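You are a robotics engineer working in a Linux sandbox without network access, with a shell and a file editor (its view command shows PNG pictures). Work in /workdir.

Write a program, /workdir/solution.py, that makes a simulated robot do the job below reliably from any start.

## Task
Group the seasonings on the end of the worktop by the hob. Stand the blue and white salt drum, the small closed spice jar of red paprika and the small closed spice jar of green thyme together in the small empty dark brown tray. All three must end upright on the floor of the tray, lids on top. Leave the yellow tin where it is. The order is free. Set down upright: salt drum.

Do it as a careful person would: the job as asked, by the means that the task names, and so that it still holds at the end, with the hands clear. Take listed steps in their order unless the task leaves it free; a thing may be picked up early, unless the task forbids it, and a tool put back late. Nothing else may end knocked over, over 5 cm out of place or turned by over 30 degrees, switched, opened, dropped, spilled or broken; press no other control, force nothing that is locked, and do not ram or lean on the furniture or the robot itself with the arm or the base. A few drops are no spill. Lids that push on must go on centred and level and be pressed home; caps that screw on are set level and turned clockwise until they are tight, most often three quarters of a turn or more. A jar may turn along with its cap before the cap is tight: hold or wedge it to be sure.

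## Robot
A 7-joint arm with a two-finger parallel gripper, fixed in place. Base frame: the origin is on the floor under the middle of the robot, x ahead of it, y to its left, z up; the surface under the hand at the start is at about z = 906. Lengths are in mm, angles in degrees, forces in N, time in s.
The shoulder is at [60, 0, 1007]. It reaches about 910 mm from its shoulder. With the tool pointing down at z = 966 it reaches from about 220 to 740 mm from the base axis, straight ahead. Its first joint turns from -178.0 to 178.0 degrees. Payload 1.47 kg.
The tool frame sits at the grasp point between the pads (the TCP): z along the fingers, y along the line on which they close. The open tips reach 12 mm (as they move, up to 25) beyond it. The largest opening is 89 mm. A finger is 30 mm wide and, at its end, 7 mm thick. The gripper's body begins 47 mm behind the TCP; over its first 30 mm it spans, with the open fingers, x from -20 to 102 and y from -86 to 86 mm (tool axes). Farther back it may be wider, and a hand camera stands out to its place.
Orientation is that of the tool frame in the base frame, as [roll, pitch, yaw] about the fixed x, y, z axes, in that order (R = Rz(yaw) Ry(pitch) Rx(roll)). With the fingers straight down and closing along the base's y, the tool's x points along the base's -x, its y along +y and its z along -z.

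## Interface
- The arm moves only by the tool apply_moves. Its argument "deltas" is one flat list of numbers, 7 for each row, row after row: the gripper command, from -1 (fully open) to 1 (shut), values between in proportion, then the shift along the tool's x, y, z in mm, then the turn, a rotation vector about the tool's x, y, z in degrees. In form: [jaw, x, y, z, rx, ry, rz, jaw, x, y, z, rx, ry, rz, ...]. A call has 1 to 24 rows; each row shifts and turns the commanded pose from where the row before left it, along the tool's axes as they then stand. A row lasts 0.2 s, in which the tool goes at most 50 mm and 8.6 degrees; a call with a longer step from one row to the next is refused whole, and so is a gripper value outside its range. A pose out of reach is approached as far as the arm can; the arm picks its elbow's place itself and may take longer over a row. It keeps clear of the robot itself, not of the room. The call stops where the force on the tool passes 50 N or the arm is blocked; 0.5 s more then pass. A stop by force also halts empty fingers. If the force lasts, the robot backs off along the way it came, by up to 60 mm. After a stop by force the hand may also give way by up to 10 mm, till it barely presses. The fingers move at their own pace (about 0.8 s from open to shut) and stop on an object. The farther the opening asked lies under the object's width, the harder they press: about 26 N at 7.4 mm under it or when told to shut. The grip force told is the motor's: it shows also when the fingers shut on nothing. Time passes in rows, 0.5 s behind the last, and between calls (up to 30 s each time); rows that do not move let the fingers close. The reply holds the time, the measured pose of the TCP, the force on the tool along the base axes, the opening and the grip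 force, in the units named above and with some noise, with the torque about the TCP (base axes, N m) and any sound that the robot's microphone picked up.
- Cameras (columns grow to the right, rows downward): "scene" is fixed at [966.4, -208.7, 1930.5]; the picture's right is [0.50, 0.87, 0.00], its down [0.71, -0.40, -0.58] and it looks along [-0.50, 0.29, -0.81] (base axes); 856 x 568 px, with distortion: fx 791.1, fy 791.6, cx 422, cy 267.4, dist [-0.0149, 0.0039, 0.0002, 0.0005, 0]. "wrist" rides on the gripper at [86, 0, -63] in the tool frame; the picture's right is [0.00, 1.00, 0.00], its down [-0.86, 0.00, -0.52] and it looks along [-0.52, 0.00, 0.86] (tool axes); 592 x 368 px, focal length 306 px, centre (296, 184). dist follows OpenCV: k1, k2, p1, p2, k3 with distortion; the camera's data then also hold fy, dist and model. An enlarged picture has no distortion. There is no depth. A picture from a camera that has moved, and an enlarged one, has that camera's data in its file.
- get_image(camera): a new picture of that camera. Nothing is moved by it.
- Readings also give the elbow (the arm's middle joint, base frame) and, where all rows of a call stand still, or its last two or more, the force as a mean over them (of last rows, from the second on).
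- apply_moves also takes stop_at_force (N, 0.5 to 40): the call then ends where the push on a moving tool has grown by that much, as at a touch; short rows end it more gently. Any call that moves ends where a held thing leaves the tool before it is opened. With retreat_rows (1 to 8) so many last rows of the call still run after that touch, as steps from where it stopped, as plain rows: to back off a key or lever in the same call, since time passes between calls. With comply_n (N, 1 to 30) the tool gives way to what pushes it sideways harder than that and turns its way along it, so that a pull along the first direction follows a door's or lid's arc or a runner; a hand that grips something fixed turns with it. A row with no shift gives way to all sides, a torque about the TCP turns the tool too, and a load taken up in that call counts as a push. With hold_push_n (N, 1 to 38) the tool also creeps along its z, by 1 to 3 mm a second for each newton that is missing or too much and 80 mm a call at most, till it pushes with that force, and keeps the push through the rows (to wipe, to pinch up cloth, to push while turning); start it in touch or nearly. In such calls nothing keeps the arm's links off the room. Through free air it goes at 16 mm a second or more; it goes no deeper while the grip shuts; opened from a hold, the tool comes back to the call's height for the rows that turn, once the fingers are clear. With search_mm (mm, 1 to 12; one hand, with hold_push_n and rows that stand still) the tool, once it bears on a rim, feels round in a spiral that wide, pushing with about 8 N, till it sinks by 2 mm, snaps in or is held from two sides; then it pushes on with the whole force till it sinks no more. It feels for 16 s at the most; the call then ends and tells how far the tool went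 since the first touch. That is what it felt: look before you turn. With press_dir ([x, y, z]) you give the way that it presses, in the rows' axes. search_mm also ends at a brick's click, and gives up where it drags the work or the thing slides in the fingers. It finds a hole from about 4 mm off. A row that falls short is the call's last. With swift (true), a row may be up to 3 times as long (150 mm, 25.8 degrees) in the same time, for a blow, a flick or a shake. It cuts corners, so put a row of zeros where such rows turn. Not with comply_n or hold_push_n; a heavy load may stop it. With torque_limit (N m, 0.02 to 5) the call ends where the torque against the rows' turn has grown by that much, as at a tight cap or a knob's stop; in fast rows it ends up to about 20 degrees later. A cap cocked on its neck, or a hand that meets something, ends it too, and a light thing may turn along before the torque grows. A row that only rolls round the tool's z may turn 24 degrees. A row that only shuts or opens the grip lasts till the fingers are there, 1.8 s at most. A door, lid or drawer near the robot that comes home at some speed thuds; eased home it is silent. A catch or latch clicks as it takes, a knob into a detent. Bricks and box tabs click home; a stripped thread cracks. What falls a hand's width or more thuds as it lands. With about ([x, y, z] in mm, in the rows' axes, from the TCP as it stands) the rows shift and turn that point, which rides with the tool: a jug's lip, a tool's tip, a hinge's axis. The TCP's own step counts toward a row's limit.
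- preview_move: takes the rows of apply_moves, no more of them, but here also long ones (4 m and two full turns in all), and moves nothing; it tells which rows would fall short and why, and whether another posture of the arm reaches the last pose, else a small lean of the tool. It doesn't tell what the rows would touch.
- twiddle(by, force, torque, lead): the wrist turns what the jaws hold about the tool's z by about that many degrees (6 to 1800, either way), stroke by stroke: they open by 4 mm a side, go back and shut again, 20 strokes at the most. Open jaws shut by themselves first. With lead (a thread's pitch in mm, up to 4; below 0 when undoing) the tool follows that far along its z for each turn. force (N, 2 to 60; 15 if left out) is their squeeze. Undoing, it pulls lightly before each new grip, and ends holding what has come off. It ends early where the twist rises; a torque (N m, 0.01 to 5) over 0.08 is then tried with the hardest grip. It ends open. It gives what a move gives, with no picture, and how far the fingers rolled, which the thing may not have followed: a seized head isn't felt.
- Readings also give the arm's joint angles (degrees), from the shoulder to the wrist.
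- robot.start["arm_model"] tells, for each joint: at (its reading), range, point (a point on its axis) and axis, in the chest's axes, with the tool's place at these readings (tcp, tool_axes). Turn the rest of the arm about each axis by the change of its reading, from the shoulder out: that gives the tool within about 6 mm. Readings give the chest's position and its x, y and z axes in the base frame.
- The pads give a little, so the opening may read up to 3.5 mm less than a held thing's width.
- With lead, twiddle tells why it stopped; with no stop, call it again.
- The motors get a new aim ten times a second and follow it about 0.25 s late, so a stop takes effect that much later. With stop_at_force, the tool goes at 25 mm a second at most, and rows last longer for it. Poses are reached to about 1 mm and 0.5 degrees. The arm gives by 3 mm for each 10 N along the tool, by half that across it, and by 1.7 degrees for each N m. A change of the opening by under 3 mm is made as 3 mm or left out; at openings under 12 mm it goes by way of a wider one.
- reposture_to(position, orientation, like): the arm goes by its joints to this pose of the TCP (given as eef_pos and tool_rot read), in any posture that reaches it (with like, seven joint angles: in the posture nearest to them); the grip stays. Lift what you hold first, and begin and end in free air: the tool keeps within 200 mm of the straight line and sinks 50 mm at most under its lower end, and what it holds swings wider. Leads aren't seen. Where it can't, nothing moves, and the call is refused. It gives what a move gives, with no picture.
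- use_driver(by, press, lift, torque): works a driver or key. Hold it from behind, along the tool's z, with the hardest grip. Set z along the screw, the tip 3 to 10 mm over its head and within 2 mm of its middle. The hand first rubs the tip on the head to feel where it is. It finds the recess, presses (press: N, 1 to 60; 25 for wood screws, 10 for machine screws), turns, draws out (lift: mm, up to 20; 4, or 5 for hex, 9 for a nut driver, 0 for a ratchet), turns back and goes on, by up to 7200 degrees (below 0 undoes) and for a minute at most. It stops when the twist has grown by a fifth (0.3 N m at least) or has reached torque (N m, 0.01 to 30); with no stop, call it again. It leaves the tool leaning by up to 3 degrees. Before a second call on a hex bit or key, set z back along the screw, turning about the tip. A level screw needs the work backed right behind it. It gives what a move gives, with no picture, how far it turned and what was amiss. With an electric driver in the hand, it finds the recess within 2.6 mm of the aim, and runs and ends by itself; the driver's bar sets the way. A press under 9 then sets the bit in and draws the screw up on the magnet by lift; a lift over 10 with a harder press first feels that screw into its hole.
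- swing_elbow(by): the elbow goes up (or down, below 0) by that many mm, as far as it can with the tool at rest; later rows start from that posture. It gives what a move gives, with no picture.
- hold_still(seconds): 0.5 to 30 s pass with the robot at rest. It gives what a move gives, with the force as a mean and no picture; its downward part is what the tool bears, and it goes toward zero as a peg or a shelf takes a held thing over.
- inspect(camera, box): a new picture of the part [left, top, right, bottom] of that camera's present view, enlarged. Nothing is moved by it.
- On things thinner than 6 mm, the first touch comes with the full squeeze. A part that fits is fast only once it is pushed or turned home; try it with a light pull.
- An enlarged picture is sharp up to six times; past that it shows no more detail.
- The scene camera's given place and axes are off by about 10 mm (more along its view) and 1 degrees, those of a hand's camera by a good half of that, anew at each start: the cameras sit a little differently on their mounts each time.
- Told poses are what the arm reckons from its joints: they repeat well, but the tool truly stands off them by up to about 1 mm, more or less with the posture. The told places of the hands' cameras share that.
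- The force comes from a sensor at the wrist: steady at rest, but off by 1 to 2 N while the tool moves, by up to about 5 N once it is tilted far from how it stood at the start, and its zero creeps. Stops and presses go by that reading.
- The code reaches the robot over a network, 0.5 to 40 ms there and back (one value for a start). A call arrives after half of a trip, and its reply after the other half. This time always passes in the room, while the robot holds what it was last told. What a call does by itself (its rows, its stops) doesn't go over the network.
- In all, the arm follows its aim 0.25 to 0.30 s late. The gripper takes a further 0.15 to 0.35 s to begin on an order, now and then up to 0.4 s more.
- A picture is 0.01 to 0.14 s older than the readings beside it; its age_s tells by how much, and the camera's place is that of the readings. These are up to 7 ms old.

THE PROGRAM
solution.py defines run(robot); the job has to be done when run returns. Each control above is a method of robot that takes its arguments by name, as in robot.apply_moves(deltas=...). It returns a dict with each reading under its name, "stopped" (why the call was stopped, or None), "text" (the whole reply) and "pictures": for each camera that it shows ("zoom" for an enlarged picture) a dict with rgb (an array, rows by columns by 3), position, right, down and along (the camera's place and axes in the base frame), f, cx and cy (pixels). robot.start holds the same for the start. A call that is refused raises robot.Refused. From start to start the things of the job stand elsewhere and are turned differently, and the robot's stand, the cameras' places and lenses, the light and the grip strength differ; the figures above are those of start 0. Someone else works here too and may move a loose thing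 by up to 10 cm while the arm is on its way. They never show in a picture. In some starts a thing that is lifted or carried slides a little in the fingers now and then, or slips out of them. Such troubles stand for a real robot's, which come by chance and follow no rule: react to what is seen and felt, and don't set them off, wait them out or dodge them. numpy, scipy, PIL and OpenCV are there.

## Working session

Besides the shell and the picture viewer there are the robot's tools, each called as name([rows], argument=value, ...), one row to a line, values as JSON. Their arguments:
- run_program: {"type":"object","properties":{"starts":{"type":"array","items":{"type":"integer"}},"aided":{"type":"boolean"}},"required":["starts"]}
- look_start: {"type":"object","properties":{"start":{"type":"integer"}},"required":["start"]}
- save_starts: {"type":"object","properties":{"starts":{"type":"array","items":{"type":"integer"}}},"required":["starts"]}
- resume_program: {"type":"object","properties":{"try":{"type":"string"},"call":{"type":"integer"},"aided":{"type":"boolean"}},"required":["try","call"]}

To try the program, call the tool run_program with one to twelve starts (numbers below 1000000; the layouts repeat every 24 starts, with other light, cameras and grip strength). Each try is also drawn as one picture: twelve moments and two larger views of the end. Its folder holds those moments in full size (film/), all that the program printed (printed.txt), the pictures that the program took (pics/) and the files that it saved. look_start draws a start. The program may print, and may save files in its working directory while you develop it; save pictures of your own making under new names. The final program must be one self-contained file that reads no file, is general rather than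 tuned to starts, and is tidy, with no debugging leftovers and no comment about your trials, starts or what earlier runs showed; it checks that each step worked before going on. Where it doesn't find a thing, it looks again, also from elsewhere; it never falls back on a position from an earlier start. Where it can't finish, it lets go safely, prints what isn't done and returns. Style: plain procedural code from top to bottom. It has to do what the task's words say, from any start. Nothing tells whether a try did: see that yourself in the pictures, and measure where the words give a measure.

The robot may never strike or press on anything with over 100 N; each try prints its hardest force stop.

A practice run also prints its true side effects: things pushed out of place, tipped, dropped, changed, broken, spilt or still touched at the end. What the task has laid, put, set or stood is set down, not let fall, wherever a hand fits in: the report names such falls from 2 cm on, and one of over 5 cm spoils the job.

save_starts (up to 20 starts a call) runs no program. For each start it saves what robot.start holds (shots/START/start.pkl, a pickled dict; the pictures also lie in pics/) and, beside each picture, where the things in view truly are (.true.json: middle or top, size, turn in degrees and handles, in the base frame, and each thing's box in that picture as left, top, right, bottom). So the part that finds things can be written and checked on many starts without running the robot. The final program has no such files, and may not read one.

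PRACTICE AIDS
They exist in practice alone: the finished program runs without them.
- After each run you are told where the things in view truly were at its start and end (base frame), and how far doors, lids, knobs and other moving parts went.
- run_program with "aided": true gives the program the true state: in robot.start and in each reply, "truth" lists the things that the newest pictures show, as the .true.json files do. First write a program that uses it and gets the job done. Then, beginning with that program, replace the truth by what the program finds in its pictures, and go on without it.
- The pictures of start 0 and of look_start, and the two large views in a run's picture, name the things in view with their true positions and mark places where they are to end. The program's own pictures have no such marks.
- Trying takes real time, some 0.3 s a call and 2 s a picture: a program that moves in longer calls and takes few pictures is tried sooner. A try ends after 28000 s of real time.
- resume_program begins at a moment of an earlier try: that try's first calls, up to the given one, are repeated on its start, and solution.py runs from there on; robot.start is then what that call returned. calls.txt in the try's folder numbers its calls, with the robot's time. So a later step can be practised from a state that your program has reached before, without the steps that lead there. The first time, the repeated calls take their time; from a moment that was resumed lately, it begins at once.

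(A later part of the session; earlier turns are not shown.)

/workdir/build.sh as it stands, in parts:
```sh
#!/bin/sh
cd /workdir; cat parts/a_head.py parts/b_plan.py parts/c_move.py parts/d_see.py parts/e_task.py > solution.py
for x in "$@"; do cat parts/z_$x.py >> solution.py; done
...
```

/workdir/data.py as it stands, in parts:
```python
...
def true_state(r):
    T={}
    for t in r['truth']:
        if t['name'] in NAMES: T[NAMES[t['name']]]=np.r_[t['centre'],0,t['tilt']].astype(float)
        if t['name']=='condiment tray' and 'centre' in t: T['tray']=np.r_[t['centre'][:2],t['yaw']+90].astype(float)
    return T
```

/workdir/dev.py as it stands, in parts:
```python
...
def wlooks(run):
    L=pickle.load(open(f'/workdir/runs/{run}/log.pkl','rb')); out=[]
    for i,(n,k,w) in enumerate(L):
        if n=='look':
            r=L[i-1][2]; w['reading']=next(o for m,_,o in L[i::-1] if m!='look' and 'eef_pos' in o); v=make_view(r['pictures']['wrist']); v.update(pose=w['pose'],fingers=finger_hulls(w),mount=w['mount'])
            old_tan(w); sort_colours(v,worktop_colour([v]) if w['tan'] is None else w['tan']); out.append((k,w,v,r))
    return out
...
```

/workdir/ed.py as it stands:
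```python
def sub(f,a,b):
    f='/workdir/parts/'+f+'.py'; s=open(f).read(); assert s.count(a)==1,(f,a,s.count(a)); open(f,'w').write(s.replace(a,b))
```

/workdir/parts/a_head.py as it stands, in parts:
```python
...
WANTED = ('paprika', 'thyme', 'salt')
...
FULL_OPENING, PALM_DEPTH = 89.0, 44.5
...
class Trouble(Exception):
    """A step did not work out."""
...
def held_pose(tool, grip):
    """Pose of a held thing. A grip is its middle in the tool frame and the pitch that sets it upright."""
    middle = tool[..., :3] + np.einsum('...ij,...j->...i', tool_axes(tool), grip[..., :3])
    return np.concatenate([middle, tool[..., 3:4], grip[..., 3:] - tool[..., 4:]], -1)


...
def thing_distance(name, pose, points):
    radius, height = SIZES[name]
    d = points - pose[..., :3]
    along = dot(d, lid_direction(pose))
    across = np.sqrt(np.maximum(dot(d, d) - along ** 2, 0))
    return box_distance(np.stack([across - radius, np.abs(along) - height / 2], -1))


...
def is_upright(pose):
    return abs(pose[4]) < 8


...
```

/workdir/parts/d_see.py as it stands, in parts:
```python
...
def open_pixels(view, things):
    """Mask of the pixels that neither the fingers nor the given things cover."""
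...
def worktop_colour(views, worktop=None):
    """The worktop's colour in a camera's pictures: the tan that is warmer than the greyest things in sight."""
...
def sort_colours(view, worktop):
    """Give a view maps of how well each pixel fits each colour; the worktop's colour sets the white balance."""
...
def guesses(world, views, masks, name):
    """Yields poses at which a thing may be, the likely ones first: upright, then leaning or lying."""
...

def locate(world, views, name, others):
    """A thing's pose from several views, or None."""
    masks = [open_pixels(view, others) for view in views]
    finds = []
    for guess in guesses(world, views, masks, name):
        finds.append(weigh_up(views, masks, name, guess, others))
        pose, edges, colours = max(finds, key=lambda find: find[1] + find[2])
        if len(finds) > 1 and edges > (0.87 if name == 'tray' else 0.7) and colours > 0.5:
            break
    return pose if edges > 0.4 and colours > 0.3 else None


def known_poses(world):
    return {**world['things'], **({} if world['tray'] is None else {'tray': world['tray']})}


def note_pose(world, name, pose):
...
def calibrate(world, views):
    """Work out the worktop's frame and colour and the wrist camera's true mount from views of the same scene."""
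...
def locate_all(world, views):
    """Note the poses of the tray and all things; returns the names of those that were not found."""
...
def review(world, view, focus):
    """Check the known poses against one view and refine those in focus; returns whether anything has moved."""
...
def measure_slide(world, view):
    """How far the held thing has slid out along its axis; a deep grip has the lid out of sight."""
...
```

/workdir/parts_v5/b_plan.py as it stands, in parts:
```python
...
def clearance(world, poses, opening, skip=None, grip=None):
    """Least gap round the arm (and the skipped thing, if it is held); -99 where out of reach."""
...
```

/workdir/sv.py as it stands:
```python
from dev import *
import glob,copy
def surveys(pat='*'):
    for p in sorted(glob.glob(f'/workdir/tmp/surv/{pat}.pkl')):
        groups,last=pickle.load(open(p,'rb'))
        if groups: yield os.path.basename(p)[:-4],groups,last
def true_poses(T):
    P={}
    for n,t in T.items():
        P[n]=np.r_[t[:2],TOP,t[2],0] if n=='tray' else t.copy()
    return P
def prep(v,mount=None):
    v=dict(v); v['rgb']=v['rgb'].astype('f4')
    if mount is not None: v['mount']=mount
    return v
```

```bash
cd /workdir && cat > /tmp/e2.py <<'EOF'
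from ed import sub
sub('a_head',"{'red': 1, 'white': 0.3}","{'red': 1, 'white': 0.3, 'green': -1}")
sub('a_head',"{'green': 1, 'white': 0.3}","{'green': 1, 'white': 0.3, 'red': -1}")
sub('d_see',"        return hits / seen\n","        return np.maximum(hits / seen, 0)\n")
sub('d_see','''    finds = []
    for guess in guesses(world, views, masks, name):
        finds.append(weigh_up(views, masks, name, guess, others))
        pose, edges, colours = max(finds, key=lambda find: find[1] + find[2])
        if len(finds) > 1 and edges > (0.87 if name == 'tray' else 0.7) and colours > 0.5:
            break
    return pose if edges > 0.4 and colours > 0.3 else None
''','''    best, best_edges, best_colours = None, 0, 0
    for count, guess in enumerate(guesses(world, views, masks, name)):
        pose, edges, colours = weigh_up(views, masks, name, guess, others)
        apart = name == 'tray' or all(thing_distance(other, at, pose[:3]) > 10 for other, at in others.items())
        if apart and edges > 0.5 and colours > 0.43 and edges + colours > best_edges + best_colours:
            best, best_edges, best_colours = pose, edges, colours
        if count > 0 and best_edges > (0.87 if name == 'tray' else 0.7) and best_colours > 0.5:
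            break
    return best
''')
EOF
PYTHONPATH=. python /tmp/e2.py
cat > t50.py <<'EOF'
# survey stress test: python t50.py part mode [pattern]
from sv import *
part=int(sys.argv[1]); mode=sys.argv[2]; pat=sys.argv[3] if len(sys.argv)>3 else '*'
SC={}
_w=weigh_up
def weigh_up(V,m,n,g,o):
    r=_w(V,m,n,g,o); SC.setdefault(n,[]).append(r); return r
def spoil(rgb,P,rng):
    x=rgb*P['gain']
    x=255*(x/255)**P['gamma']
    if P['blur']: x=cv2.GaussianBlur(x.astype('f4'),(0,0),P['blur'])
    return np.clip(x+rng.normal(0,P['noise'],x.shape),0,255).round().astype('f4')
for k,(run,groups,last) in enumerate(surveys(pat)):
    if k%2!=part: continue
    rng=np.random.default_rng(k+100*len(mode))
    P={'gain':np.ones(3),'gamma':1,'blur':0,'noise':0}
    if 'c' in mode: a=rng.choice([-1,1])*rng.uniform(.1,.2); P['gain']=np.exp([a+rng.normal(0,.04),0,-a+rng.normal(0,.04)])
    if 'e' in mode: P['gain']=P['gain']*np.exp(rng.choice([-.7,.3]))
    if 'b' in mode: P['blur']=rng.uniform(.8,1.4); P['noise']=rng.uniform(2,6)
    if 'g' in mode: P['gamma']=rng.choice([.8,1.25])
    g=groups[0][-6:] if 't' in mode else groups[0][:4]
    if 'l' in mode: g=groups[-1][-4:]
    T=true_poses(g[-1][3]); V=[prep(x[2],np.zeros(6)) for x in g]
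    for v in V: v['rgb']=spoil(v['rgb'],P,rng)
    w={**last,'things':{},'tray':None,'calibrated':False,'worktop':groups[0][0][1]['worktop']}
    t0=time.time(); SC.clear()
    calibrate(w,V); miss=locate_all(w,V); K=known_poses(w)
    E={n:np.linalg.norm((K[n]-T[n])[:2]) for n in K if n in T}
    sc={n:max(SC[n],key=lambda r:r[1]+r[2])[1:] for n in SC}
    print(run[4:],'BAD' if miss or max(E.values())>4 else 'ok',miss,np.log(P['gain']).round(2),round(P['blur'],1),round(P['noise']),P['gamma'],' '.join(f'{n[:3]} {E.get(n,-1):.1f}({sc[n][0]:.2f},{sc[n][1]:.2f}{"" if n not in K or is_upright(K[n]) else " LIE"})' for n in sc),round(time.time()-t0),flush=True)
EOF
cat > both.sh <<'EOF'
#!/bin/bash
export OMP_NUM_THREADS=1 OPENBLAS_NUM_THREADS=1
f=$1; shift
python $f 0 "$@" > tmp/o0.txt 2>&1 &
python $f 1 "$@" > tmp/o1.txt 2>&1
wait
cat tmp/o0.txt tmp/o1.txt
EOF
chmod +x both.sh; ./both.sh t50.py t '012*'; ./both.sh t50.py n '013*'
```

```text
start144 ok [] [0. 0. 0.] 0 0 1  10
start149 ok [] [0. 0. 0.] 0 0 1  20
start154 ok [] [0. 0. 0.] 0 0 1  18
start145 ok [] [0. 0. 0.] 0 0 1  18
start152 ok [] [0. 0. 0.] 0 0 1  17
start155 ok [] [0. 0. 0.] 0 0 1  18
start130 ok [] [0. 0. 0.] 0 0 1  11
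start132 ok [] [0. 0. 0.] 0 0 1  12
start135 ok [] [0. 0. 0.] 0 0 1  10
start146 ok [] [0. 0. 0.] 0 0 1  10
start148 ok [] [0. 0. 0.] 0 0 1  12
start151 ok [] [0. 0. 0.] 0 0 1  10
start131 ok [] [0. 0. 0.] 0 0 1  11
start133 ok [] [0. 0. 0.] 0 0 1  11
start137 ok [] [0. 0. 0.] 0 0 1  11
start147 ok [] [0. 0. 0.] 0 0 1  10
start150 ok [] [0. 0. 0.] 0 0 1  15
start153 ok [] [0. 0. 0.] 0 0 1  11
```

```bash
cd /workdir && sed -i 's/^def spoil/import dev; dev.weigh_up=weigh_up\ndef spoil/' t50.py && ./both.sh t50.py t '012*' | cut -c1-220; ./both.sh t50.py ce | tee tmp/ce.txt | grep -c ok; grep BAD tmp/ce.txt
```

```text
start144 ok [] [0. 0. 0.] 0 0 1 sal 0.8(0.92,0.78) tin 0.5(1.00,0.63) tub 1.6(0.99,0.88) pap 1.4(0.97,0.76) thy 1.3(0.91,0.64) tra 1.3(0.98,0.95) 11
start149 ok [] [0. 0. 0.] 0 0 1 sal 1.0(0.66,0.66) tin 1.2(0.99,0.70) tub 0.2(0.89,0.73) pap 1.9(0.81,0.69) thy 1.6(0.79,0.76) tra 1.4(0.83,0.92) 22
start154 ok [] [0. 0. 0.] 0 0 1 sal 2.1(0.97,0.90) tin 1.8(0.99,0.68) tub 2.3(0.97,0.69) pap 2.7(0.79,0.71 LIE) thy 1.3(0.79,0.76) tra 1.6(0.96,0.96) 20
start145 ok [] [0. 0. 0.] 0 0 1 sal 1.1(0.62,0.62) tin 2.4(0.99,0.70) tub 2.3(1.00,0.89) pap 0.9(0.97,0.76) thy 1.6(0.85,0.77) tra 0.7(0.99,0.91) 21
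start152 ok [] [0. 0. 0.] 0 0 1 sal 1.4(0.96,0.81) tin 1.4(0.99,0.68) tub 1.6(1.00,0.92) pap 0.9(0.96,0.69) thy 1.6(0.89,0.47 LIE) tra 0.8(0.94,0.92) 19
start155 ok [] [0. 0. 0.] 0 0 1 sal 3.0(0.94,0.82) tin 2.6(0.98,0.74) tub 2.3(0.98,0.87) pap 2.5(0.94,0.65) thy 2.0(0.73,0.74 LIE) tra 1.0(0.96,0.97) 20
40
start62 BAD [] [0.49 0.3  0.18] 0 0 1 sal 0.6(0.96,0.84) tin 1.4(1.00,0.65) tub 4.0(0.84,0.65) pap 0.9(0.95,0.68) thy 2.3(0.88,0.83) tra 3.2(0.96,0.96) 14
start132 BAD ['tin'] [0.44 0.3  0.25] 0 0 1 sal 1.6(0.88,0.68) tin -1.0(1.00,0.41) tub 3.1(1.00,0.59) pap 2.2(0.79,0.59) thy 1.8(0.78,0.70) tra 2.5(0.86,0.90) 14
start148 BAD ['tub'] [-0.5  -0.7  -0.93] 0 0 1 sal 2.1(0.93,0.86) tin 2.6(0.99,0.73) tub -1.0(0.29,0.56) pap 2.1(0.86,0.65) thy 2.6(0.71,0.65) tra 2.3(0.82,0.96) 13
start52 BAD ['tub'] [0.2 0.3 0.5] 0 0 1 sal 1.9(0.91,0.71) tin 1.9(0.97,0.52) tub -1.0(0.77,0.41) pap 2.1(0.98,0.69) thy 1.4(0.84,0.76) tra 1.3(1.00,0.95) 12
start122 BAD ['tin'] [0.21 0.3  0.55] 0 0 1 sal 2.5(1.00,0.62) tin -1.0(0.90,0.37) tub 4.9(0.97,0.52) pap 0.2(0.86,0.69) thy 1.7(0.80,0.71) tra 0.9(0.94,0.96) 11
start133 BAD [] [-0.54 -0.7  -0.82] 0 0 1 sal 1.7(0.94,0.91) tin 2.6(0.99,0.69) tub 4.0(1.00,0.89) pap 2.7(0.92,0.80) thy 2.3(0.90,0.61) tra 1.0(0.97,0.89) 12
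```

```bash
cd /workdir && python - <<'EOF'
from ed import sub
sub('d_see','''        if apart and edges > 0.5 and colours > 0.43 and edges + colours > best_edges + best_colours:
''','''        likely = edges > 0.5 and colours > (0.42 if name in WANTED else 0.3)
        if apart and likely and edges + colours > best_edges + best_colours:
''')
EOF
./both.sh t50.py bgl | tee tmp/bg.txt | grep -c ok; grep BAD tmp/bg.txt; python - <<'EOF'
import re,numpy as np
for f in('tmp/ce.txt','tmp/bg.txt'):
  S={}
  for l in open('/workdir/'+f):
    for n,e,a,b in re.findall(r'(\w\w\w) (-?[\d.]+)\(([\d.]+),([\d.]+)',l): S.setdefault(n,[]).append([float(e),float(a),float(b)])
  for n,x in S.items(): print(n,np.percentile(x,[0,10,50,100],axis=0).T.round(2).tolist())
EOF
```

```text
37
start0 BAD [] [0. 0. 0.] 1.2 4 1.25 sal 1.9(0.71,0.87) tin 0.9(0.90,0.66) tub 1.3(0.99,0.86) pap 25.0(0.64,0.56 LIE) thy 1.1(0.74,0.61) tra 2.6(0.92,0.81) 19
start62 BAD ['thyme'] [0. 0. 0.] 0.8 3 0.8 sal 1.0(0.91,0.79) tin 0.4(0.94,0.58) tub 0.8(0.93,0.50) pap 1.6(0.82,0.71) thy -1.0(0.83,0.41) tra 0.9(0.89,0.88) 18
start123 BAD [] [0. 0. 0.] 1.3 5 0.8 sal 1.3(0.81,0.73) tin 1.0(0.86,0.57) tub 1.9(0.84,0.64) pap 1.7(0.77,0.66) thy 9.0(0.66,0.52 LIE) tra 1.5(0.87,0.91) 20
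start154 BAD [] [0. 0. 0.] 0.9 5 0.8 sal 2.0(0.77,0.74) tin 1.3(0.94,0.61) tub 2.5(0.86,0.56) pap 11.4(0.78,0.49 LIE) thy 1.9(0.83,0.58) tra 1.3(0.78,0.93) 17
start130 BAD [] [0. 0. 0.] 1.1 4 1.25 sal 1.0(0.94,0.87) tin 0.7(0.99,0.73) tub 0.6(0.92,0.63) pap 8.1(0.75,0.61 LIE) thy 0.4(0.72,0.74) tra 2.8(0.93,0.87) 20
start132 BAD [] [0. 0. 0.] 1.4 3 0.8 sal 1.5(0.70,0.69) tin 3.0(0.80,0.50) tub 4.1(0.83,0.64) pap 2.4(0.59,0.66) thy 2.6(0.61,0.58) tra 2.3(0.67,0.85) 24
start105 BAD [] [0. 0. 0.] 0.9 2 1.25 sal 0.9(0.73,0.84) tin 2.7(0.96,0.72) tub 2.0(0.92,0.75) pap 0.8(0.72,0.72) thy 12.3(0.75,0.54 LIE) tra 1.9(0.94,0.83) 19
start155 BAD [] [0. 0. 0.] 1.4 5 0.8 sal 2.6(0.85,0.75) tin 2.4(0.83,0.57) tub 4.0(0.90,0.68) pap 1.7(0.72,0.54) thy 2.8(0.73,0.67) tra 1.5(0.94,0.91) 13
start137 BAD [] [0. 0. 0.] 1.0 6 0.8 sal 3.2(0.84,0.84) tin 3.2(0.97,0.70) tub 4.6(0.95,0.75) pap 2.8(0.88,0.64) thy 8.3(0.67,0.56) tra 2.0(0.83,0.87) 20
sal [[0.3, 0.7, 1.6, 3.6], [0.58, 0.88, 0.93, 1.0], [0.62, 0.7, 0.84, 0.92]]
tin [[-1.0, 0.65, 1.4, 3.8], [0.81, 0.94, 0.98, 1.0], [0.37, 0.52, 0.66, 0.76]]
tub [[-1.0, 0.25, 1.85, 4.9], [0.29, 0.8, 0.96, 1.0], [0.41, 0.57, 0.71, 0.89]]
pap [[0.1, 0.45, 1.25, 3.0], [0.77, 0.84, 0.92, 0.99], [0.59, 0.63, 0.7, 0.85]]
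thy [[0.4, 0.8, 1.5, 2.9], [0.57, 0.71, 0.79, 0.92], [0.61, 0.66, 0.76, 0.84]]
tra [[0.3, 0.65, 1.4, 3.8], [0.67, 0.82, 0.94, 1.0], [0.88, 0.9, 0.94, 0.97]]
sal [[0.2, 0.45, 1.25, 3.2], [0.58, 0.73, 0.83, 0.94], [0.62, 0.68, 0.79, 0.91]]
tin [[0.3, 0.6, 1.3, 3.2], [0.54, 0.83, 0.93, 0.99], [0.42, 0.56, 0.64, 0.75]]
tub [[-1.0, 0.85, 1.8, 4.6], [0.6, 0.84, 0.92, 1.0], [0.45, 0.55, 0.7, 0.89]]
pap [[0.3, 0.8, 1.6, 25.0], [0.59, 0.68, 0.77, 0.89], [0.44, 0.53, 0.66, 0.82]]
thy [[-1.0, 0.7, 1.65, 12.3], [0.54, 0.6, 0.74, 0.92], [0.41, 0.51, 0.58, 0.75]]
tra [[0.2, 0.75, 1.75, 3.8], [0.63, 0.74, 0.88, 0.99], [0.7, 0.8, 0.88, 0.96]]
```

```bash
cd /workdir && python - <<'EOF'
from ed import sub
s=open('parts/d_see.py').read()
a=s.index('def locate(world'); b=s.index('def known_poses')
s=s[:a]+'''def locate(world, views, name, others):
    """A thing's pose from several views, or None. It takes more evidence to believe that it leans or lies."""
    masks = [open_pixels(view, others) for view in views]
    best, most, sure = None, 0, False
    for count, guess in enumerate(guesses(world, views, masks, name)):
        pose, edges, colours = weigh_up(views, masks, name, guess, others)
        evidence = edges + colours - (0 if is_upright(pose) else 0.2)
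        apart = name == 'tray' or all(thing_distance(other, at, pose[:3]) > 10 for other, at in others.items())
        if apart and edges > 0.5 and colours > (0.39 if name in WANTED else 0.3) and evidence > most:
            best, most, sure = pose, evidence, edges > (0.87 if name == 'tray' else 0.7) and colours > 0.5
        if sure and count > 0:
            break
    return best


'''+s[b:]
open('parts/d_see.py','w').write(s)
EOF
./both.sh t50.py bgl | tee tmp/bg.txt | grep -c ok; grep BAD tmp/bg.txt; ./both.sh t50.py t '012*' | cut -c1-220
```

```text
43
start132 BAD [] [0. 0. 0.] 1.4 3 0.8 sal 1.5(0.70,0.69) tin 3.0(0.80,0.50) tub 4.1(0.83,0.64) pap 2.4(0.59,0.66) thy 2.6(0.61,0.58) tra 2.3(0.67,0.85) 22
start155 BAD [] [0. 0. 0.] 1.4 5 0.8 sal 2.6(0.85,0.75) tin 2.4(0.83,0.57) tub 4.0(0.90,0.68) pap 1.7(0.72,0.54) thy 2.8(0.73,0.67) tra 1.5(0.94,0.91) 13
start137 BAD [] [0. 0. 0.] 1.0 6 0.8 sal 3.2(0.84,0.84) tin 3.2(0.97,0.70) tub 4.6(0.95,0.75) pap 2.8(0.88,0.64) thy 8.3(0.67,0.56) tra 2.0(0.83,0.87) 18
start144 ok [] [0. 0. 0.] 0 0 1 sal 0.8(0.92,0.78) tin 0.5(1.00,0.63) tub 1.6(0.99,0.88) pap 1.4(0.97,0.76) thy 1.3(0.91,0.64) tra 1.3(0.98,0.95) 12
start149 ok [] [0. 0. 0.] 0 0 1 sal 1.0(0.66,0.66) tin 1.2(0.99,0.70) tub 0.2(0.89,0.73) pap 1.9(0.81,0.69) thy 1.6(0.79,0.76) tra 1.4(0.83,0.92) 22
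start154 ok [] [0. 0. 0.] 0 0 1 sal 2.1(0.97,0.90) tin 1.8(0.99,0.68) tub 2.3(0.97,0.69) pap 2.7(0.79,0.71 LIE) thy 1.3(0.79,0.76) tra 1.6(0.96,0.96) 21
start145 ok [] [0. 0. 0.] 0 0 1 sal 1.1(0.62,0.62) tin 2.4(0.99,0.70) tub 2.3(1.00,0.89) pap 0.9(0.97,0.76) thy 1.6(0.85,0.77) tra 0.7(0.99,0.91) 20
start152 ok [] [0. 0. 0.] 0 0 1 sal 1.4(0.96,0.81) tin 1.4(0.99,0.68) tub 1.6(1.00,0.92) pap 0.9(0.96,0.69) thy 1.6(0.89,0.47 LIE) tra 0.8(0.94,0.92) 19
start155 ok [] [0. 0. 0.] 0 0 1 sal 3.0(0.94,0.82) tin 2.6(0.98,0.74) tub 2.3(0.98,0.87) pap 2.5(0.94,0.65) thy 2.0(0.73,0.74 LIE) tra 1.0(0.96,0.97) 20
```

```bash
cd /workdir && cat t28.py t39.py; ls -la /tmp/held.pkl; cat parts/b_plan.py
```

```text
from dev import *
import glob
out=[]
for p in sorted(glob.glob('runs/00[789]*/log.pkl')+glob.glob('runs/01*/log.pkl')):
    run=p.split('/')[1]
    try: L=wlooks(run)
    except Exception as e: print(run,repr(e)); continue
    for i,(k,w,v,r) in enumerate(L):
        if w['held'] and r.get('truth'):
            T=true_state(r); n=w['held']
            if n not in T: continue
            p=held_pose(w['pose'],w['grip']); e=p[:3]-T[n][:3]
            v={q:v[q] for q in v if q!='colours'}; v['rgb']=v['rgb'].astype('u1')
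            w['reading']={q:x for q,x in w['reading'].items() if q!='pictures'}
            out.append((run,i,n,w,v,e,T[n]))
pickle.dump(out,open('/tmp/held.pkl','wb')); print(len(out))
from dev import *
H=pickle.load(open('/tmp/held.pkl','rb'))
ims=[]
for run,i,n,w,v,e,T in H:
    v['rgb']=v['rgb'].astype('f4')
    sort_colours(v,w['tint']); m=measure_slide(w,v)
    pose=held_pose(w['pose'],w['grip']); mm=mark_match(v,n,pose,in_front(v,n,pose,w['things']))
    if abs(m-e[2])>5 and -8<e[2] or e[2]>12:
        print(run,f'{i:2d}',n[:4],w['grip'].round(),w['reading']['width'],f'true {e[2]:3.0f} : {m:3.0f}  best {mm.max():.2f} at0 {mm[6:20].max():.2f}','BAD'*int(abs(m-e[2])>5))
    del v['colours']
-rw-r--r-- 1 agent agent 344114781 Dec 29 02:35 /tmp/held.pkl
# ---------------------------------------------------------------- the arm and what it may touch

def arm_posture(poses):
    """Elbow, wrist and forearm direction for tool poses, with the elbow up, and a strain that is below 0 within reach."""
    axes = tool_axes(poses)
    x, z = axes[..., 0], axes[..., 2]
    hub = poses[..., :3] - HAND_LENGTH * z
    fore = unit(poses[..., :3] - SHOULDER) * [1, 1, 0]
    wrist = hub
    for _ in range(8):
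        side = unit(fore - dot(fore, z)[..., None] * z)
        before, wrist = wrist, hub - WRIST_OFFSET * side
        span = np.linalg.norm(wrist - SHOULDER, axis=-1)
        out = unit((wrist - SHOULDER) * [1, 1, 0])
        rise = np.arcsin((wrist[..., 2] - SHOULDER[2]) / span) + np.arccos(
            np.clip((UPPER_ARM ** 2 + span ** 2 - FOREARM ** 2) / (2 * UPPER_ARM * span), -1, 1))
        elbow = SHOULDER + UPPER_ARM * (np.cos(rise)[..., None] * out + np.sin(rise)[..., None] * UP)
        slope = np.arctan2((wrist - elbow)[..., 2], dot(wrist - elbow, out)) - np.radians(12.75)
        fore = np.cos(slope)[..., None] * out + np.sin(slope)[..., None] * UP
    bend = np.degrees(np.arccos(np.clip(dot(fore, z), -1, 1)))
    roll = np.degrees(np.arccos(np.clip(dot(side, x), -1, 1)))
    twist = dot(unit(np.cross(fore, z)), np.cross(UP, out))
    strain = [span - 630, 170 - dot(wrist - SHOULDER, out), 25 - bend, bend - 160, roll - 160,
              10 - 100 * twist, np.linalg.norm(wrist - before, axis=-1) - 3]
    return elbow, wrist, fore, np.max(strain, axis=0)


def finger_reach(opening):
    """How far the finger tips stand beyond the TCP; they swing on links of 55 mm."""
    return np.sqrt(55.0 ** 2 - (opening / 2 - 9) ** 2) - 30


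def hand_balls(opening):
    """Balls [x, y, z, radius] in the tool frame that cover the hand: the pads, and all the rest."""
    tip, half = finger_reach(opening), opening / 2
    pads = [(x * (15.5 - r), s * (half + r), tip - back, r)
            for s in (-1, 1) for x in (-1, 0, 1) for back, r in ((3, 4), (11, 4), (22, 7), (33, 7))]
    rest = [(86, 0, -65, 22), (62, 0, -98, 12), (-45, 0, -105, 27), (0, 0, -86, 22),
            (0, 0, -160, 46), (0, 0, -200, 46), (0, 0, -242, 52)]
    for s in (-1, 1):
        rest += [(x, s * (half + 12), tip - 45, 10) for x in (-6, 6)]
        rest += [(0, s * (half + 25), tip - 60, 14), (0, s * (half + 28), tip - 80, 15),
                 (0, s * (half / 2 + 16), tip / 2 - 61, 10), (0, s * 32, -86, 22),
                 (0, s * 22, -118, 34), (0, s * 50, -168, 16)]
    return np.array(pads, float), np.array(rest, float)


def free_space(world, points, skip=None):
    """Distance from points to the room, the tray's wall and all things but the one skipped."""
    local = np.concatenate([to_frame(world['worktop'], points), points[..., 2:]], -1)
    gap = np.full(points.shape[:-1], np.inf)
    for box in ROOM:
        gap = np.minimum(gap, box_distance(np.abs(local - box.mean(1)) - np.ptp(box, axis=1) / 2))
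    for name, pose in world['things'].items():
        if name != skip:
            gap = np.minimum(gap, thing_distance(name, pose, points))
    if world['tray'] is not None:
        wall = np.abs(rim_distance(to_frame(world['tray'], points)) + TRAY_WALL / 2) - TRAY_WALL / 2
        gap = np.minimum(gap, box_distance(np.stack([wall, points[..., 2] - TOP - TRAY_HEIGHT], -1)))
    return gap


def clearance(world, poses, opening, skip=None, grip=None):
    """Least gap round the arm (and the skipped thing, if it is held); -99 where out of reach."""
    elbow, wrist, fore, strain = arm_posture(poses)
    strain_now = max(arm_posture(world['pose'])[3] + 1, 0)      # there is a way back from where the arm is
    fine = strain < strain_now * (pose_distance(poses, world['pose']) < 120)
    gap = np.full(len(poses), -99.0)
    poses, elbow, wrist, fore = poses[fine], elbow[fine], wrist[fine], fore[fine]
    balls = np.vstack(hand_balls(opening))
    hand = poses[:, None, :3] + balls[:, :3] @ tool_axes(poses).transpose(0, 2, 1)
    hinge = unit(np.cross(fore, tool_axes(poses)[..., 2]))
    arm = [wrist + 40 * hinge, wrist - 40 * hinge] + [wrist + (elbow - wrist) * k for k in (0.25, 0.5, 0.75)]
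    points = np.concatenate([hand, np.stack(arm, 1)], 1)
    radii = np.r_[balls[:, 3], 52, 52, 75, 75, 75]
    if grip is not None:
        load = placed(held_pose(poses, grip), thing_surface(skip))
        points, radii = np.concatenate([points, load], 1), np.r_[radii, np.ones(load.shape[1])]
    gap[fine] = (free_space(world, points, skip) - radii).min(1)
    return gap


def pose_distance(a, b):
    return np.hypot(np.linalg.norm((b - a)[..., :3], axis=-1), 1.5 * np.linalg.norm((b - a)[..., 3:], axis=-1))


def pose_lattice(start, goal, levels):
    """Poses all round the way from start to goal, and the pairs of them that are neighbours."""
    x, y = (np.union1d(np.arange(min(a, b) - 137, max(a, b) + 150, 25), [a, b]) for a, b in zip(start[:2], goal[:2]))
    z = np.union1d([start[2], goal[2]], max(start[2], goal[2]) + np.array(levels))
    shares = np.linspace(0, 1, int(np.abs(goal[3:] - start[3:]).max() / 35) + 2)
    nodes = grid(x, y, z, shares)
    index = np.arange(len(nodes)).reshape(len(x), len(y), len(z), len(shares))
    pairs = [(index.take(range(count - 1), axis).ravel(), index.take(range(1, count), axis).ravel())
             for axis, count in enumerate(index.shape)]
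    return np.c_[nodes[:, :3], start[3:] + nodes[:, 3:] * (goal[3:] - start[3:])], np.hstack(pairs)


def find_route(world, start, goal, opening, skip=None, grip=None):
    """A short, clear chain of straight moves from start to goal, or None. Loads stay low and over the worktop."""
    ends = np.array([start, goal])
    end_gaps = np.maximum(clearance(world, ends, opening, skip, grip), [-45, -5])

    def tolls(poses):
        """What a millimetre costs at each pose. Near its ends a route may be as narrow as it is there."""
        away = np.linalg.norm(poses[:, None, :3] - ends[:, :3], axis=-1)
        gaps = np.concatenate([clearance(world, part, opening, skip, grip) for part in in_parts(poses, 300)])
        costs = 1 + 4 * ramp(gaps, WIDE_GAP, NARROW_GAP)
        if grip is not None:
            costs += np.maximum(poses[:, 2] - ends[:, 2].max(), 0) / 8
            costs += 10 * ramp(to_frame(world['worktop'], poses).min(1), 50, 15)
        need = np.minimum(NARROW_GAP, (end_gaps - 1 + 0.12 * away).min(1))
        return np.where((gaps > need) | (pose_distance(poses, start) < 1), costs, np.inf)

    def leg_cost(a, b):
        return tolls(np.linspace(a, b, int(pose_distance(a, b) / 8) + 2)).mean() * (pose_distance(a, b) + 1e-3)

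    def straighten(path):
        """Cut the corners of a path wherever that costs no more; None if a step of it is blocked."""
        steps = [leg_cost(a, b) for a, b in zip(path, path[1:])]
        route, i = [], 0
        while i < len(steps):
            i = next((j for j in range(len(steps), i, -1) if leg_cost(path[i], path[j]) < sum(steps[i:j]) + 15), None)
            if i is None:
                return None
            route.append(path[i])
        return route

    if leg_cost(start, goal) < 1.3 * pose_distance(start, goal) + 150:
        return [goal]
    for levels in ([0], [0, 40, 80, 130, 180]):
        nodes, (a, b) = pose_lattice(start, goal, levels)
        costs = tolls(nodes)
        first, last = (pose_distance(nodes, end).argmin() for end in ends)
        for _ in range(4):
            weights = (costs[a] + costs[b]) / 2 * (pose_distance(nodes[a], nodes[b]) + 1e-3)
            totals, onward = dijkstra(csr_matrix((weights, (a, b)), (len(nodes),) * 2), False, last, True)
            if np.isinf(totals[first]):
                break
            path = [first]
            while path[-1] != last:
                path.append(onward[path[-1]])
            route = straighten([start, *nodes[path[1:-1]], goal])
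            if route:
                return route
            costs[path[1:-1]] *= 3
    return None


def overhead(world, pose):
    """The pose lifted over the tallest thing, as far as there is room for the open hand."""
    poses = np.linspace(shifted(pose, max(SAFE_LEVEL - pose[2], 0) * UP), pose, 8)
    roomy = clearance(world, poses, FULL_OPENING) > WIDE_GAP
    return poses[roomy.argmax()] if roomy.any() else pose


# ---------------------------------------------------------------- planning a transfer

def stands_in_tray(world, name):
    if world['tray'] is None or name not in world['things'] or not is_upright(world['things'][name]):
        return False
    return -rim_distance(to_frame(world['tray'], world['things'][name])) - TRAY_WALL > SIZES[name][0] - 3


def tray_layouts(world, fixed):
    """The best layouts (least gap, {name: xy}) for the other things in the tray, round those that are fixed."""
    stay = {name: to_frame(world['tray'], world['things'][name]) for name in fixed}
    free = [name for name in WANTED if name not in stay]

    def gaps(x):
        spots = {**stay, **dict(zip(free, x.reshape(-1, 2)))}
        out = [-rim_distance(spots[name]) - TRAY_WALL - SIZES[name][0] for name in free]
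        out += [np.linalg.norm(spots[a] - spots[b]) - SIZES[a][0] - SIZES[b][0]
                for a, b in itertools.combinations(WANTED, 2) if a in free or b in free]
        return np.array(out)

    layouts = []
    for end, side in itertools.product((-1, 1), (-1, 1)):
        usual = {'salt': (-26 * end, 0), 'paprika': (42 * end, 24 * side), 'thyme': (42 * end, -24 * side)}
        x0 = np.array([usual[name] for name in free], float).ravel()
        x = minimize(lambda x: np.logaddexp.reduce(-gaps(x) / 2.5) + 2e-4 * np.sum((x - x0) ** 2), x0).x
        layouts.append((gaps(x).min(), dict(zip(free, from_frame(world['tray'], x.reshape(-1, 2))))))
    best = max(gap for gap, _ in layouts)
    return [layout for layout in layouts if layout[0] > best - 1]


def well_placed(world):
    """As many of the things that stand in the tray as leave room for the rest."""
    standing = [name for name in WANTED if stands_in_tray(world, name)]
    for count in range(len(standing), 0, -1):
        for names in itertools.combinations(standing, count):
            if count == len(WANTED) or tray_layouts(world, names)[0][0] > 4:
                return list(names)
    return []


def tray_spots(world, name):
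    """Places [x, y, z, cost] in the tray for a thing's middle; the best leave the rest a short way to theirs."""
    spots = []
    for _, layout in tray_layouts(world, [other for other in world['placed'] if other != name]):
        cost = sum((0.06 if other in JARS else 0.4) * np.linalg.norm(xy - world['things'][other][:2])
                   for other, xy in layout.items() if other != name and other in world['things'])
        spots.append(np.r_[layout[name], TOP + TRAY_FLOOR + SIZES[name][1] / 2, cost])
    spots = np.array(sorted(spots, key=lambda spot: spot[3]))
    spots[:, 3] -= spots[0, 3]
    return spots[np.sort(np.unique(np.round(spots[:, :2] / 3), axis=0, return_index=True)[1])]


def worktop_spots(world, name, least_way=0):
    """Free places [x, y, z, cost] on the worktop for a thing's middle; the best are near and roomy."""
    radius, height = SIZES[name]
    spots = placed(world['worktop'], grid(np.arange(60, 480, 20), np.arange(55, 310, 20), [height / 2]))
    room = np.min([rim_distance(to_frame(world['tray'], spots)) - radius + 8] + [
        thing_distance(other, pose, spots * [1, 1, 0] + (TOP + 22) * UP) - radius
        for other, pose in world['things'].items() if other != name], axis=0)
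    way = np.linalg.norm((spots - world['things'][name][:3])[:, :2], axis=1)
    spots = np.c_[spots, 0.02 * way + 0.08 * np.maximum(50 - room, 0)][(room > 22) & (way >= least_way)]
    return spots[np.argsort(spots[:, 3])[:24:3]]


def jaw_opening(name, play):
    return min(2 * (SIZES[name][0] + play), FULL_OPENING)


def gap_cost(gap):
    return np.where(gap > 2.5, 60 * np.exp(-gap / 5.0), np.inf)


def approach_gap(world, name, poses, opening):
    """Least gap while the open hand slides along its fingers to or from the given poses."""
    return np.min([clearance(world, backed_off(poses, back), opening, name)
                   for back in np.linspace(0, APPROACH, 6)], axis=0)


def raised(name, poses, grip):
    """The poses lifted till the held thing's lowest point is at carrying height."""
    thing = held_pose(poses, grip)
    return shifted(poses, np.maximum(TOP + CARRY_HEIGHT - thing[..., 2] + half_height(name, thing), 0)[..., None] * UP)


def set_down_options(world, name, grip, spots):
    """Tool poses that stand the held thing on one of the spots, and their costs."""
    options = grid(np.arange(len(spots)), np.arange(0, 360, 10))
    middles, costs = np.hsplit(spots[options[:, 0].astype(int)], [3])
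    poses = holding_pose(middles, options[:, 1], grip[3], grip)
    gap = np.minimum(approach_gap(world, name, poses, jaw_opening(name, 7)),
                     clearance(world, raised(name, poses, grip), jaw_opening(name, 0), name, grip))
    for other, pose in world['things'].items():
        if other != name:
            gap[thing_distance(other, pose, middles * [1, 1, 0] + (TOP + 24) * UP) < SIZES[name][0] + 2] = -99
    return poses, gap_cost(gap) + costs[:, 0]


def grasp_options(world, name, grip):
    """Tool poses that take the thing with the given grip, and their costs; those that failed before cost more."""
    thing = world['things'][name]
    if is_upright(thing):
        headings, pitches = np.arange(0.0, 360, 5), grip[3]
    else:
        headings, pitches = thing[3] + np.array([0, 180]), grip[3] + np.array([-1, 1]) * thing[4]
    poses = holding_pose(thing[:3], headings, pitches, grip)
    gap = np.min([approach_gap(world, name, poses, jaw_opening(name, 11)),
                  clearance(world, poses, jaw_opening(name, 0), name),
                  clearance(world, raised(name, poses, grip), jaw_opening(name, 0), name, grip)], axis=0)
    costs = gap_cost(gap)
    for failed in world['failed']:
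        costs += 3 * (np.abs(poses - failed).max(1) < 25)
    return poses, costs


def possible_grips(name, upright):
    """Grips near the lid with their costs, the best first: deep, straight, and with the lid's mark in sight."""
    grips = []
    for pitch, depth, aside in grid(np.r_[-52:-11:10, 0, 12:73:5], (40, 30, 25, 20, 16, 12), (0,) if upright else (0, 8)):
        down = np.array([-np.sin(np.radians(pitch)), 0, np.cos(np.radians(pitch))])
        across = np.array([down[2], 0, -down[0]]) * np.sign(pitch)
        grip = np.r_[(SIZES[name][1] / 2 - depth) * down + aside * across, pitch]
        rest = hand_balls(jaw_opening(name, 0))[1]
        balls = rest[:, :3] @ tool_axes(np.zeros(5)).T
        inward = depth * down[2] + SIZES[name][0] * abs(down[0])
        if inward < PALM_DEPTH and (thing_distance(name, held_pose(np.zeros(5), grip), balls) - rest[:, 3]).min() > 1:
            unseen = not 0 <= pitch <= (35 if name in JARS else 15)
            grips.append((0.12 * abs(pitch) + 0.4 * (40 - depth) + 0.5 * aside + 5 * unseen, grip))
    return sorted(grips, key=lambda grip: grip[0])


def plan_transfer(world, name, spots):
    """The best grasp, grip and set-down pose that take a thing to one of the spots, or None."""
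    best, dead_ends = None, 0
    for cost, grip in possible_grips(name, is_upright(world['things'][name])):
        if not len(spots) or dead_ends > 3 or (best and cost + 2 > best['cost']):
            break
        grasps, grasp_costs = grasp_options(world, name, grip)
        if cost + grasp_costs.min() + 1 >= (best['cost'] if best else np.inf):
            continue
        places, place_costs = set_down_options(world, name, grip, spots)
        total = cost + grasp_costs[:, None] + place_costs + 0.02 * np.abs(grasps[:, None, 3] - places[:, 3])
        total += 0.01 * np.abs(grasps[:, None, 3] - world['pose'][3])
        total += 0.01 * np.linalg.norm(grasps[:, None, :2] - places[:, :2], axis=-1)
        i, j = np.unravel_index(total.argmin(), total.shape)
        if total[i, j] < (best['cost'] if best else np.inf):
            start, goal = raised(name, grasps[i], grip), raised(name, places[j], grip)
            route = find_route(world, start, goal, jaw_opening(name, 0), name, grip)
            dead_ends += route is None
            if route:
                cost = total[i, j] + 0.3 * (max(pose[2] for pose in route) - max(start[2], goal[2]))
                if not best or cost < best['cost']:
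                    best = {'name': name, 'cost': cost, 'grip': grip, 'grasp': grasps[i], 'place': places[j]}
    return best


def best_set_down(world, spots, near):
    """The best set-down pose for the thing as it is held now, close to a pose that was planned."""
    if len(spots):
        poses, costs = set_down_options(world, world['held'], world['grip'], spots)
        costs += 0.04 * pose_distance(poses, near)
        if np.isfinite(costs.min()):
            return poses[costs.argmin()]
    raise Trouble(f"there is no room to set the {world['held']} down")


def plan_progress(world, name):
    """A transfer that brings a thing on: into the tray, or onto its foot if it has fallen. None if there is none."""
    aim = 'tray' if is_upright(world['things'][name]) else 'foot'
    plan = plan_transfer(world, name, tray_spots(world, name) if aim == 'tray' else worktop_spots(world, name))
    return plan and {**plan, 'aim': aim}


def choose_transfer(world):
    """The next transfer, or None. What has fallen is stood up first, and what is in the way is put aside."""
    things = world['things']
    todo = [name for name in WANTED if name in things and name not in world['placed']]
    todo.sort(key=lambda name: (is_upright(things[name]), name in world['put aside']))
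    for name in todo:
        plan = plan_progress(world, name)
        if plan:
            return plan
    for name, other in itertools.product(todo, WANTED):
        if other != name and other in things and world['put aside'].count(other) < 2:
            without = {**world, 'things': {key: pose for key, pose in things.items() if key != other},
                       'placed': [key for key in world['placed'] if key != other]}
            plan = plan_progress(without, name) and plan_transfer(world, other, worktop_spots(world, other, 80))
            if plan:
                return {**plan, 'aim': 'aside'}
    return None
```

```bash
cd /workdir && rm /tmp/held.pkl; cat > t51.py <<'EOF'
# slide measure over all logs, optionally with spoiled pictures: python t51.py part mode
from sv import *
part=int(sys.argv[1]); mode=sys.argv[2]; pat=sys.argv[3] if len(sys.argv)>3 else '*'
def spoil(rgb,P,rng):
    x=rgb*P['gain']
    if P['blur']: x=cv2.GaussianBlur(x.astype('f4'),(0,0),P['blur'])
    return np.clip(x+rng.normal(0,P['noise'],x.shape),0,255).round().astype('f4')
n_all=n_bad=0
for k,(run,groups,last) in enumerate(surveys(pat)):
    if k%2!=part: continue
    rng=np.random.default_rng(k+100*len(mode))
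    P={'gain':np.ones(3),'blur':0,'noise':0}
    if 'c' in mode: a=rng.choice([-1,1])*rng.uniform(.1,.2); P['gain']=np.exp([a+rng.normal(0,.04),0,-a+rng.normal(0,.04)])
    if 'e' in mode: P['gain']=P['gain']*np.exp(rng.choice([-.5,.2]))
    if 'b' in mode: P['blur']=rng.uniform(.6,1.0); P['noise']=rng.uniform(2,4)
    V=[prep(x[2]) for x in groups[0][:4]]
    for v in V: v['rgb']=spoil(v['rgb'],P,rng)
    tan=worktop_colour(V,last['worktop'])
    for i,(kk,w,v,r) in enumerate(wlooks(run)):
        if w['held'] and r.get('truth'):
            T=true_state(r); n=w['held']
            if n not in T: continue
            e=held_pose(w['pose'],w['grip'])[:3]-T[n][:3]
            v['rgb']=spoil(v['rgb'],P,rng); sort_colours(v,tan); m=measure_slide(w,v); n_all+=1
            if abs(m-e[2])>5 and -8<e[2]:
                n_bad+=1; print(run,f'{i:2d}',n[:4],w['grip'].round(),w['reading']['width'],f'true {e[2]:3.0f} : {m:3.0f}',np.log(P['gain']).round(2))
print(n_bad,'of',n_all)
EOF
./both.sh t51.py n; ./both.sh t51.py ceb | tail -60
```

```text
008_start62 15 thym [-3.  0.  7. 22.] 35.5 true  42 :  30 [0. 0. 0.]
008_start62 16 thym [-14.  -0.  35.  22.] 35.5 true  13 :   0 [0. 0. 0.]
010_start106 21 thym [-2.  0.  8. 12.] 36.0 true  41 :   0 [0. 0. 0.]
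013_start148 37 salt [ 0.  0. 22.  0.] 69.6 true  43 :  48 [0. 0. 0.]
013_start148 38 salt [ 0. -0. 68.  0.] 69.6 true  -3 :   2 [0. 0. 0.]
5 of 451
009_start54  9 salt [-27.   0.  31.  42.] 74.8 true  11 :   0 [0. 0. 0.]
009_start54 10 salt [-27.   0.  31.  42.] 74.8 true  19 :   0 [0. 0. 0.]
009_start54 11 salt [-27.   0.  31.  42.] 74.8 true  31 :   0 [0. 0. 0.]
009_start54 19 thym [-9.  0. 14. 32.] 44.8 true  30 :  24 [0. 0. 0.]
009_start54 20 thym [-9.  0. 14. 32.] 44.8 true  42 :  36 [0. 0. 0.]
011_start127 37 salt [-7.  0. 31. 12.] 67.2 true   0 :  -5 [0. 0. 0.]
6 of 452
008_start62 15 thym [-3.  0.  7. 22.] 35.5 true  42 :  30 [-0.38 -0.5  -0.72]
008_start62 16 thym [-14.  -0.  35.  22.] 35.5 true  13 :  -0 [-0.38 -0.5  -0.72]
010_start106 21 thym [-2.  0.  8. 12.] 36.0 true  41 :   0 [0.05 0.2  0.37]
013_start148 37 salt [ 0.  0. 22.  0.] 69.6 true  43 :  48 [0.36 0.2  0.12]
013_start148 38 salt [ 0. -0. 68.  0.] 69.6 true  -3 :   2 [0.36 0.2  0.12]
5 of 451
009_start54  9 salt [-27.   0.  31.  42.] 74.8 true  11 :   0 [0.38 0.2  0.02]
009_start54 10 salt [-27.   0.  31.  42.] 74.8 true  19 :   0 [0.38 0.2  0.02]
009_start54 11 salt [-27.   0.  31.  42.] 74.8 true  31 :   0 [0.38 0.2  0.02]
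009_start54 19 thym [-9.  0. 14. 32.] 44.8 true  30 :  24 [0.38 0.2  0.02]
009_start54 20 thym [-9.  0. 14. 32.] 44.8 true  42 :  36 [0.38 0.2  0.02]
5 of 452
```

```bash
cd /workdir && cat > t52.py <<'EOF'
# review over all logs, optionally with spoiled pictures: python t52.py part mode
from sv import *
part=int(sys.argv[1]); mode=sys.argv[2]; pat=sys.argv[3] if len(sys.argv)>3 else '*'
def spoil(rgb,P,rng):
    x=rgb*P['gain']
    if P['blur']: x=cv2.GaussianBlur(x.astype('f4'),(0,0),P['blur'])
    return np.clip(x+rng.normal(0,P['noise'],x.shape),0,255).round().astype('f4')
n_all=n_bad=0
for k,(run,groups,last) in enumerate(surveys(pat)):
    if k%2!=part or '133' in run: continue
    rng=np.random.default_rng(k+100*len(mode))
    P={'gain':np.ones(3),'blur':0,'noise':0}
    if 'c' in mode: a=rng.choice([-1,1])*rng.uniform(.1,.2); P['gain']=np.exp([a+rng.normal(0,.04),0,-a+rng.normal(0,.04)])
    if 'e' in mode: P['gain']=P['gain']*np.exp(rng.choice([-.5,.2]))
    if 'b' in mode: P['blur']=rng.uniform(.6,1.0); P['noise']=rng.uniform(2,4)
    V=[prep(x[2]) for x in groups[0][:4]]
    for v in V: v['rgb']=spoil(v['rgb'],P,rng)
    tan=worktop_colour(V,last['worktop']); T={}
    for i,(kk,w,v,r) in enumerate(wlooks(run)):
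        if r.get('truth'): T.update(true_state(r))
        if kk not in('reach_for','transfer','carry') or w['tray'] is None: continue
        name=min((n for n in WANTED if n in w['things']),key=lambda n:np.linalg.norm((w['things'][n]-w['pose'])[:2]))
        focus=[] if kk=='carry' or w['pose'][2]<w['things'][name][2]+62 else [name]
        v['rgb']=spoil(v['rgb'],P,rng); sort_colours(v,tan)
        w=copy.deepcopy(w)
        if w['held']: w['things'][w['held']]=held_pose(w['pose'],w['grip'])
        before={n:np.linalg.norm(p[:2]-T[n][:2]) for n,p in known_poses(w).items() if n in T and n!=w['held']}
        try: m=review(w,v,focus)
        except Trouble as e: m=str(e)
        after={n:np.linalg.norm(p[:2]-T[n][:2]) for n,p in known_poses(w).items() if n in before}
        n_all+=1
        bad={n:(round(float(before[n]),1),round(float(after[n]),1)) for n in after if after[n]>(3.5 if n in focus else 8) and after[n]>before[n]+1}
        if bad or isinstance(m,str) and max(before.values())<8: n_bad+=1; print(run,i,kk,focus,m,bad,np.log(P['gain']).round(2),round(P['blur'],1),flush=True)
print(n_bad,'of',n_all)
EOF
./both.sh t52.py n '01[0-3]*'; ./both.sh t52.py ceb '01[0-3]*'| tail -60
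```

```text
0 of 669
0 of 615
013_start151 36 transfer ['salt'] the salt is not where it was {} [0.11 0.2  0.35] 0.8
1 of 669
0 of 615
```

```bash
cd /workdir && python - <<'EOF'
from ed import sub
sub('e_task','''    poses = poses[clearance(world, poses, FULL_OPENING) > 55]
''','''    poses = poses[clearance(world, poses, FULL_OPENING) > 55]
    if not len(poses):
        raise Trouble('there is no room to look from')
''')
EOF
cat build.sh; ./build.sh dev && python -c "import solution" && cat ev.sh sh.sh
```

```text
#!/bin/sh
cd /workdir; cat parts/a_head.py parts/b_plan.py parts/c_move.py parts/d_see.py parts/e_task.py > solution.py
for x in "$@"; do cat parts/z_$x.py >> solution.py; done
python -c "import ast;ast.parse(open('solution.py').read())"; wc -l solution.py
1475 solution.py
#!/bin/sh
# only the events of a batch
for d in runs/$1_*; do s=${d##*start}; ./sh.sh $1 $s | grep -v "^ touch -\?[01]\.\|^survey.*missing \[\] tra\|^PLAN .* tray [0-9][0-9]\? \|^The salt\|SLIDE [0-9]* [3-6]\.[05] " | sed 's/\(\.[0-9]\)[0-9]*/\1/g' | cut -c1-${2:-150}; done
#!/bin/sh
# brief log
r=$1; shift
for s in "$@"; do echo "=== $s"; grep -v "  review [0-9]*  \|^worktop" runs/${r}_start$s/out.txt | sed 's/ mount.*//; s/^\(survey [0-9.]* look [0-9]* missing \[\]\) [^,]*\[[-0-9.]*,[-0-9.]*\]\( [a-z]*\[[-0-9.]*,[-0-9.]*\]\)* tra/\1 tra/; s/stopped in row \([0-9]*\).*as the tool got/row \1/; s/  */ /g' | cut -c1-190; done
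```

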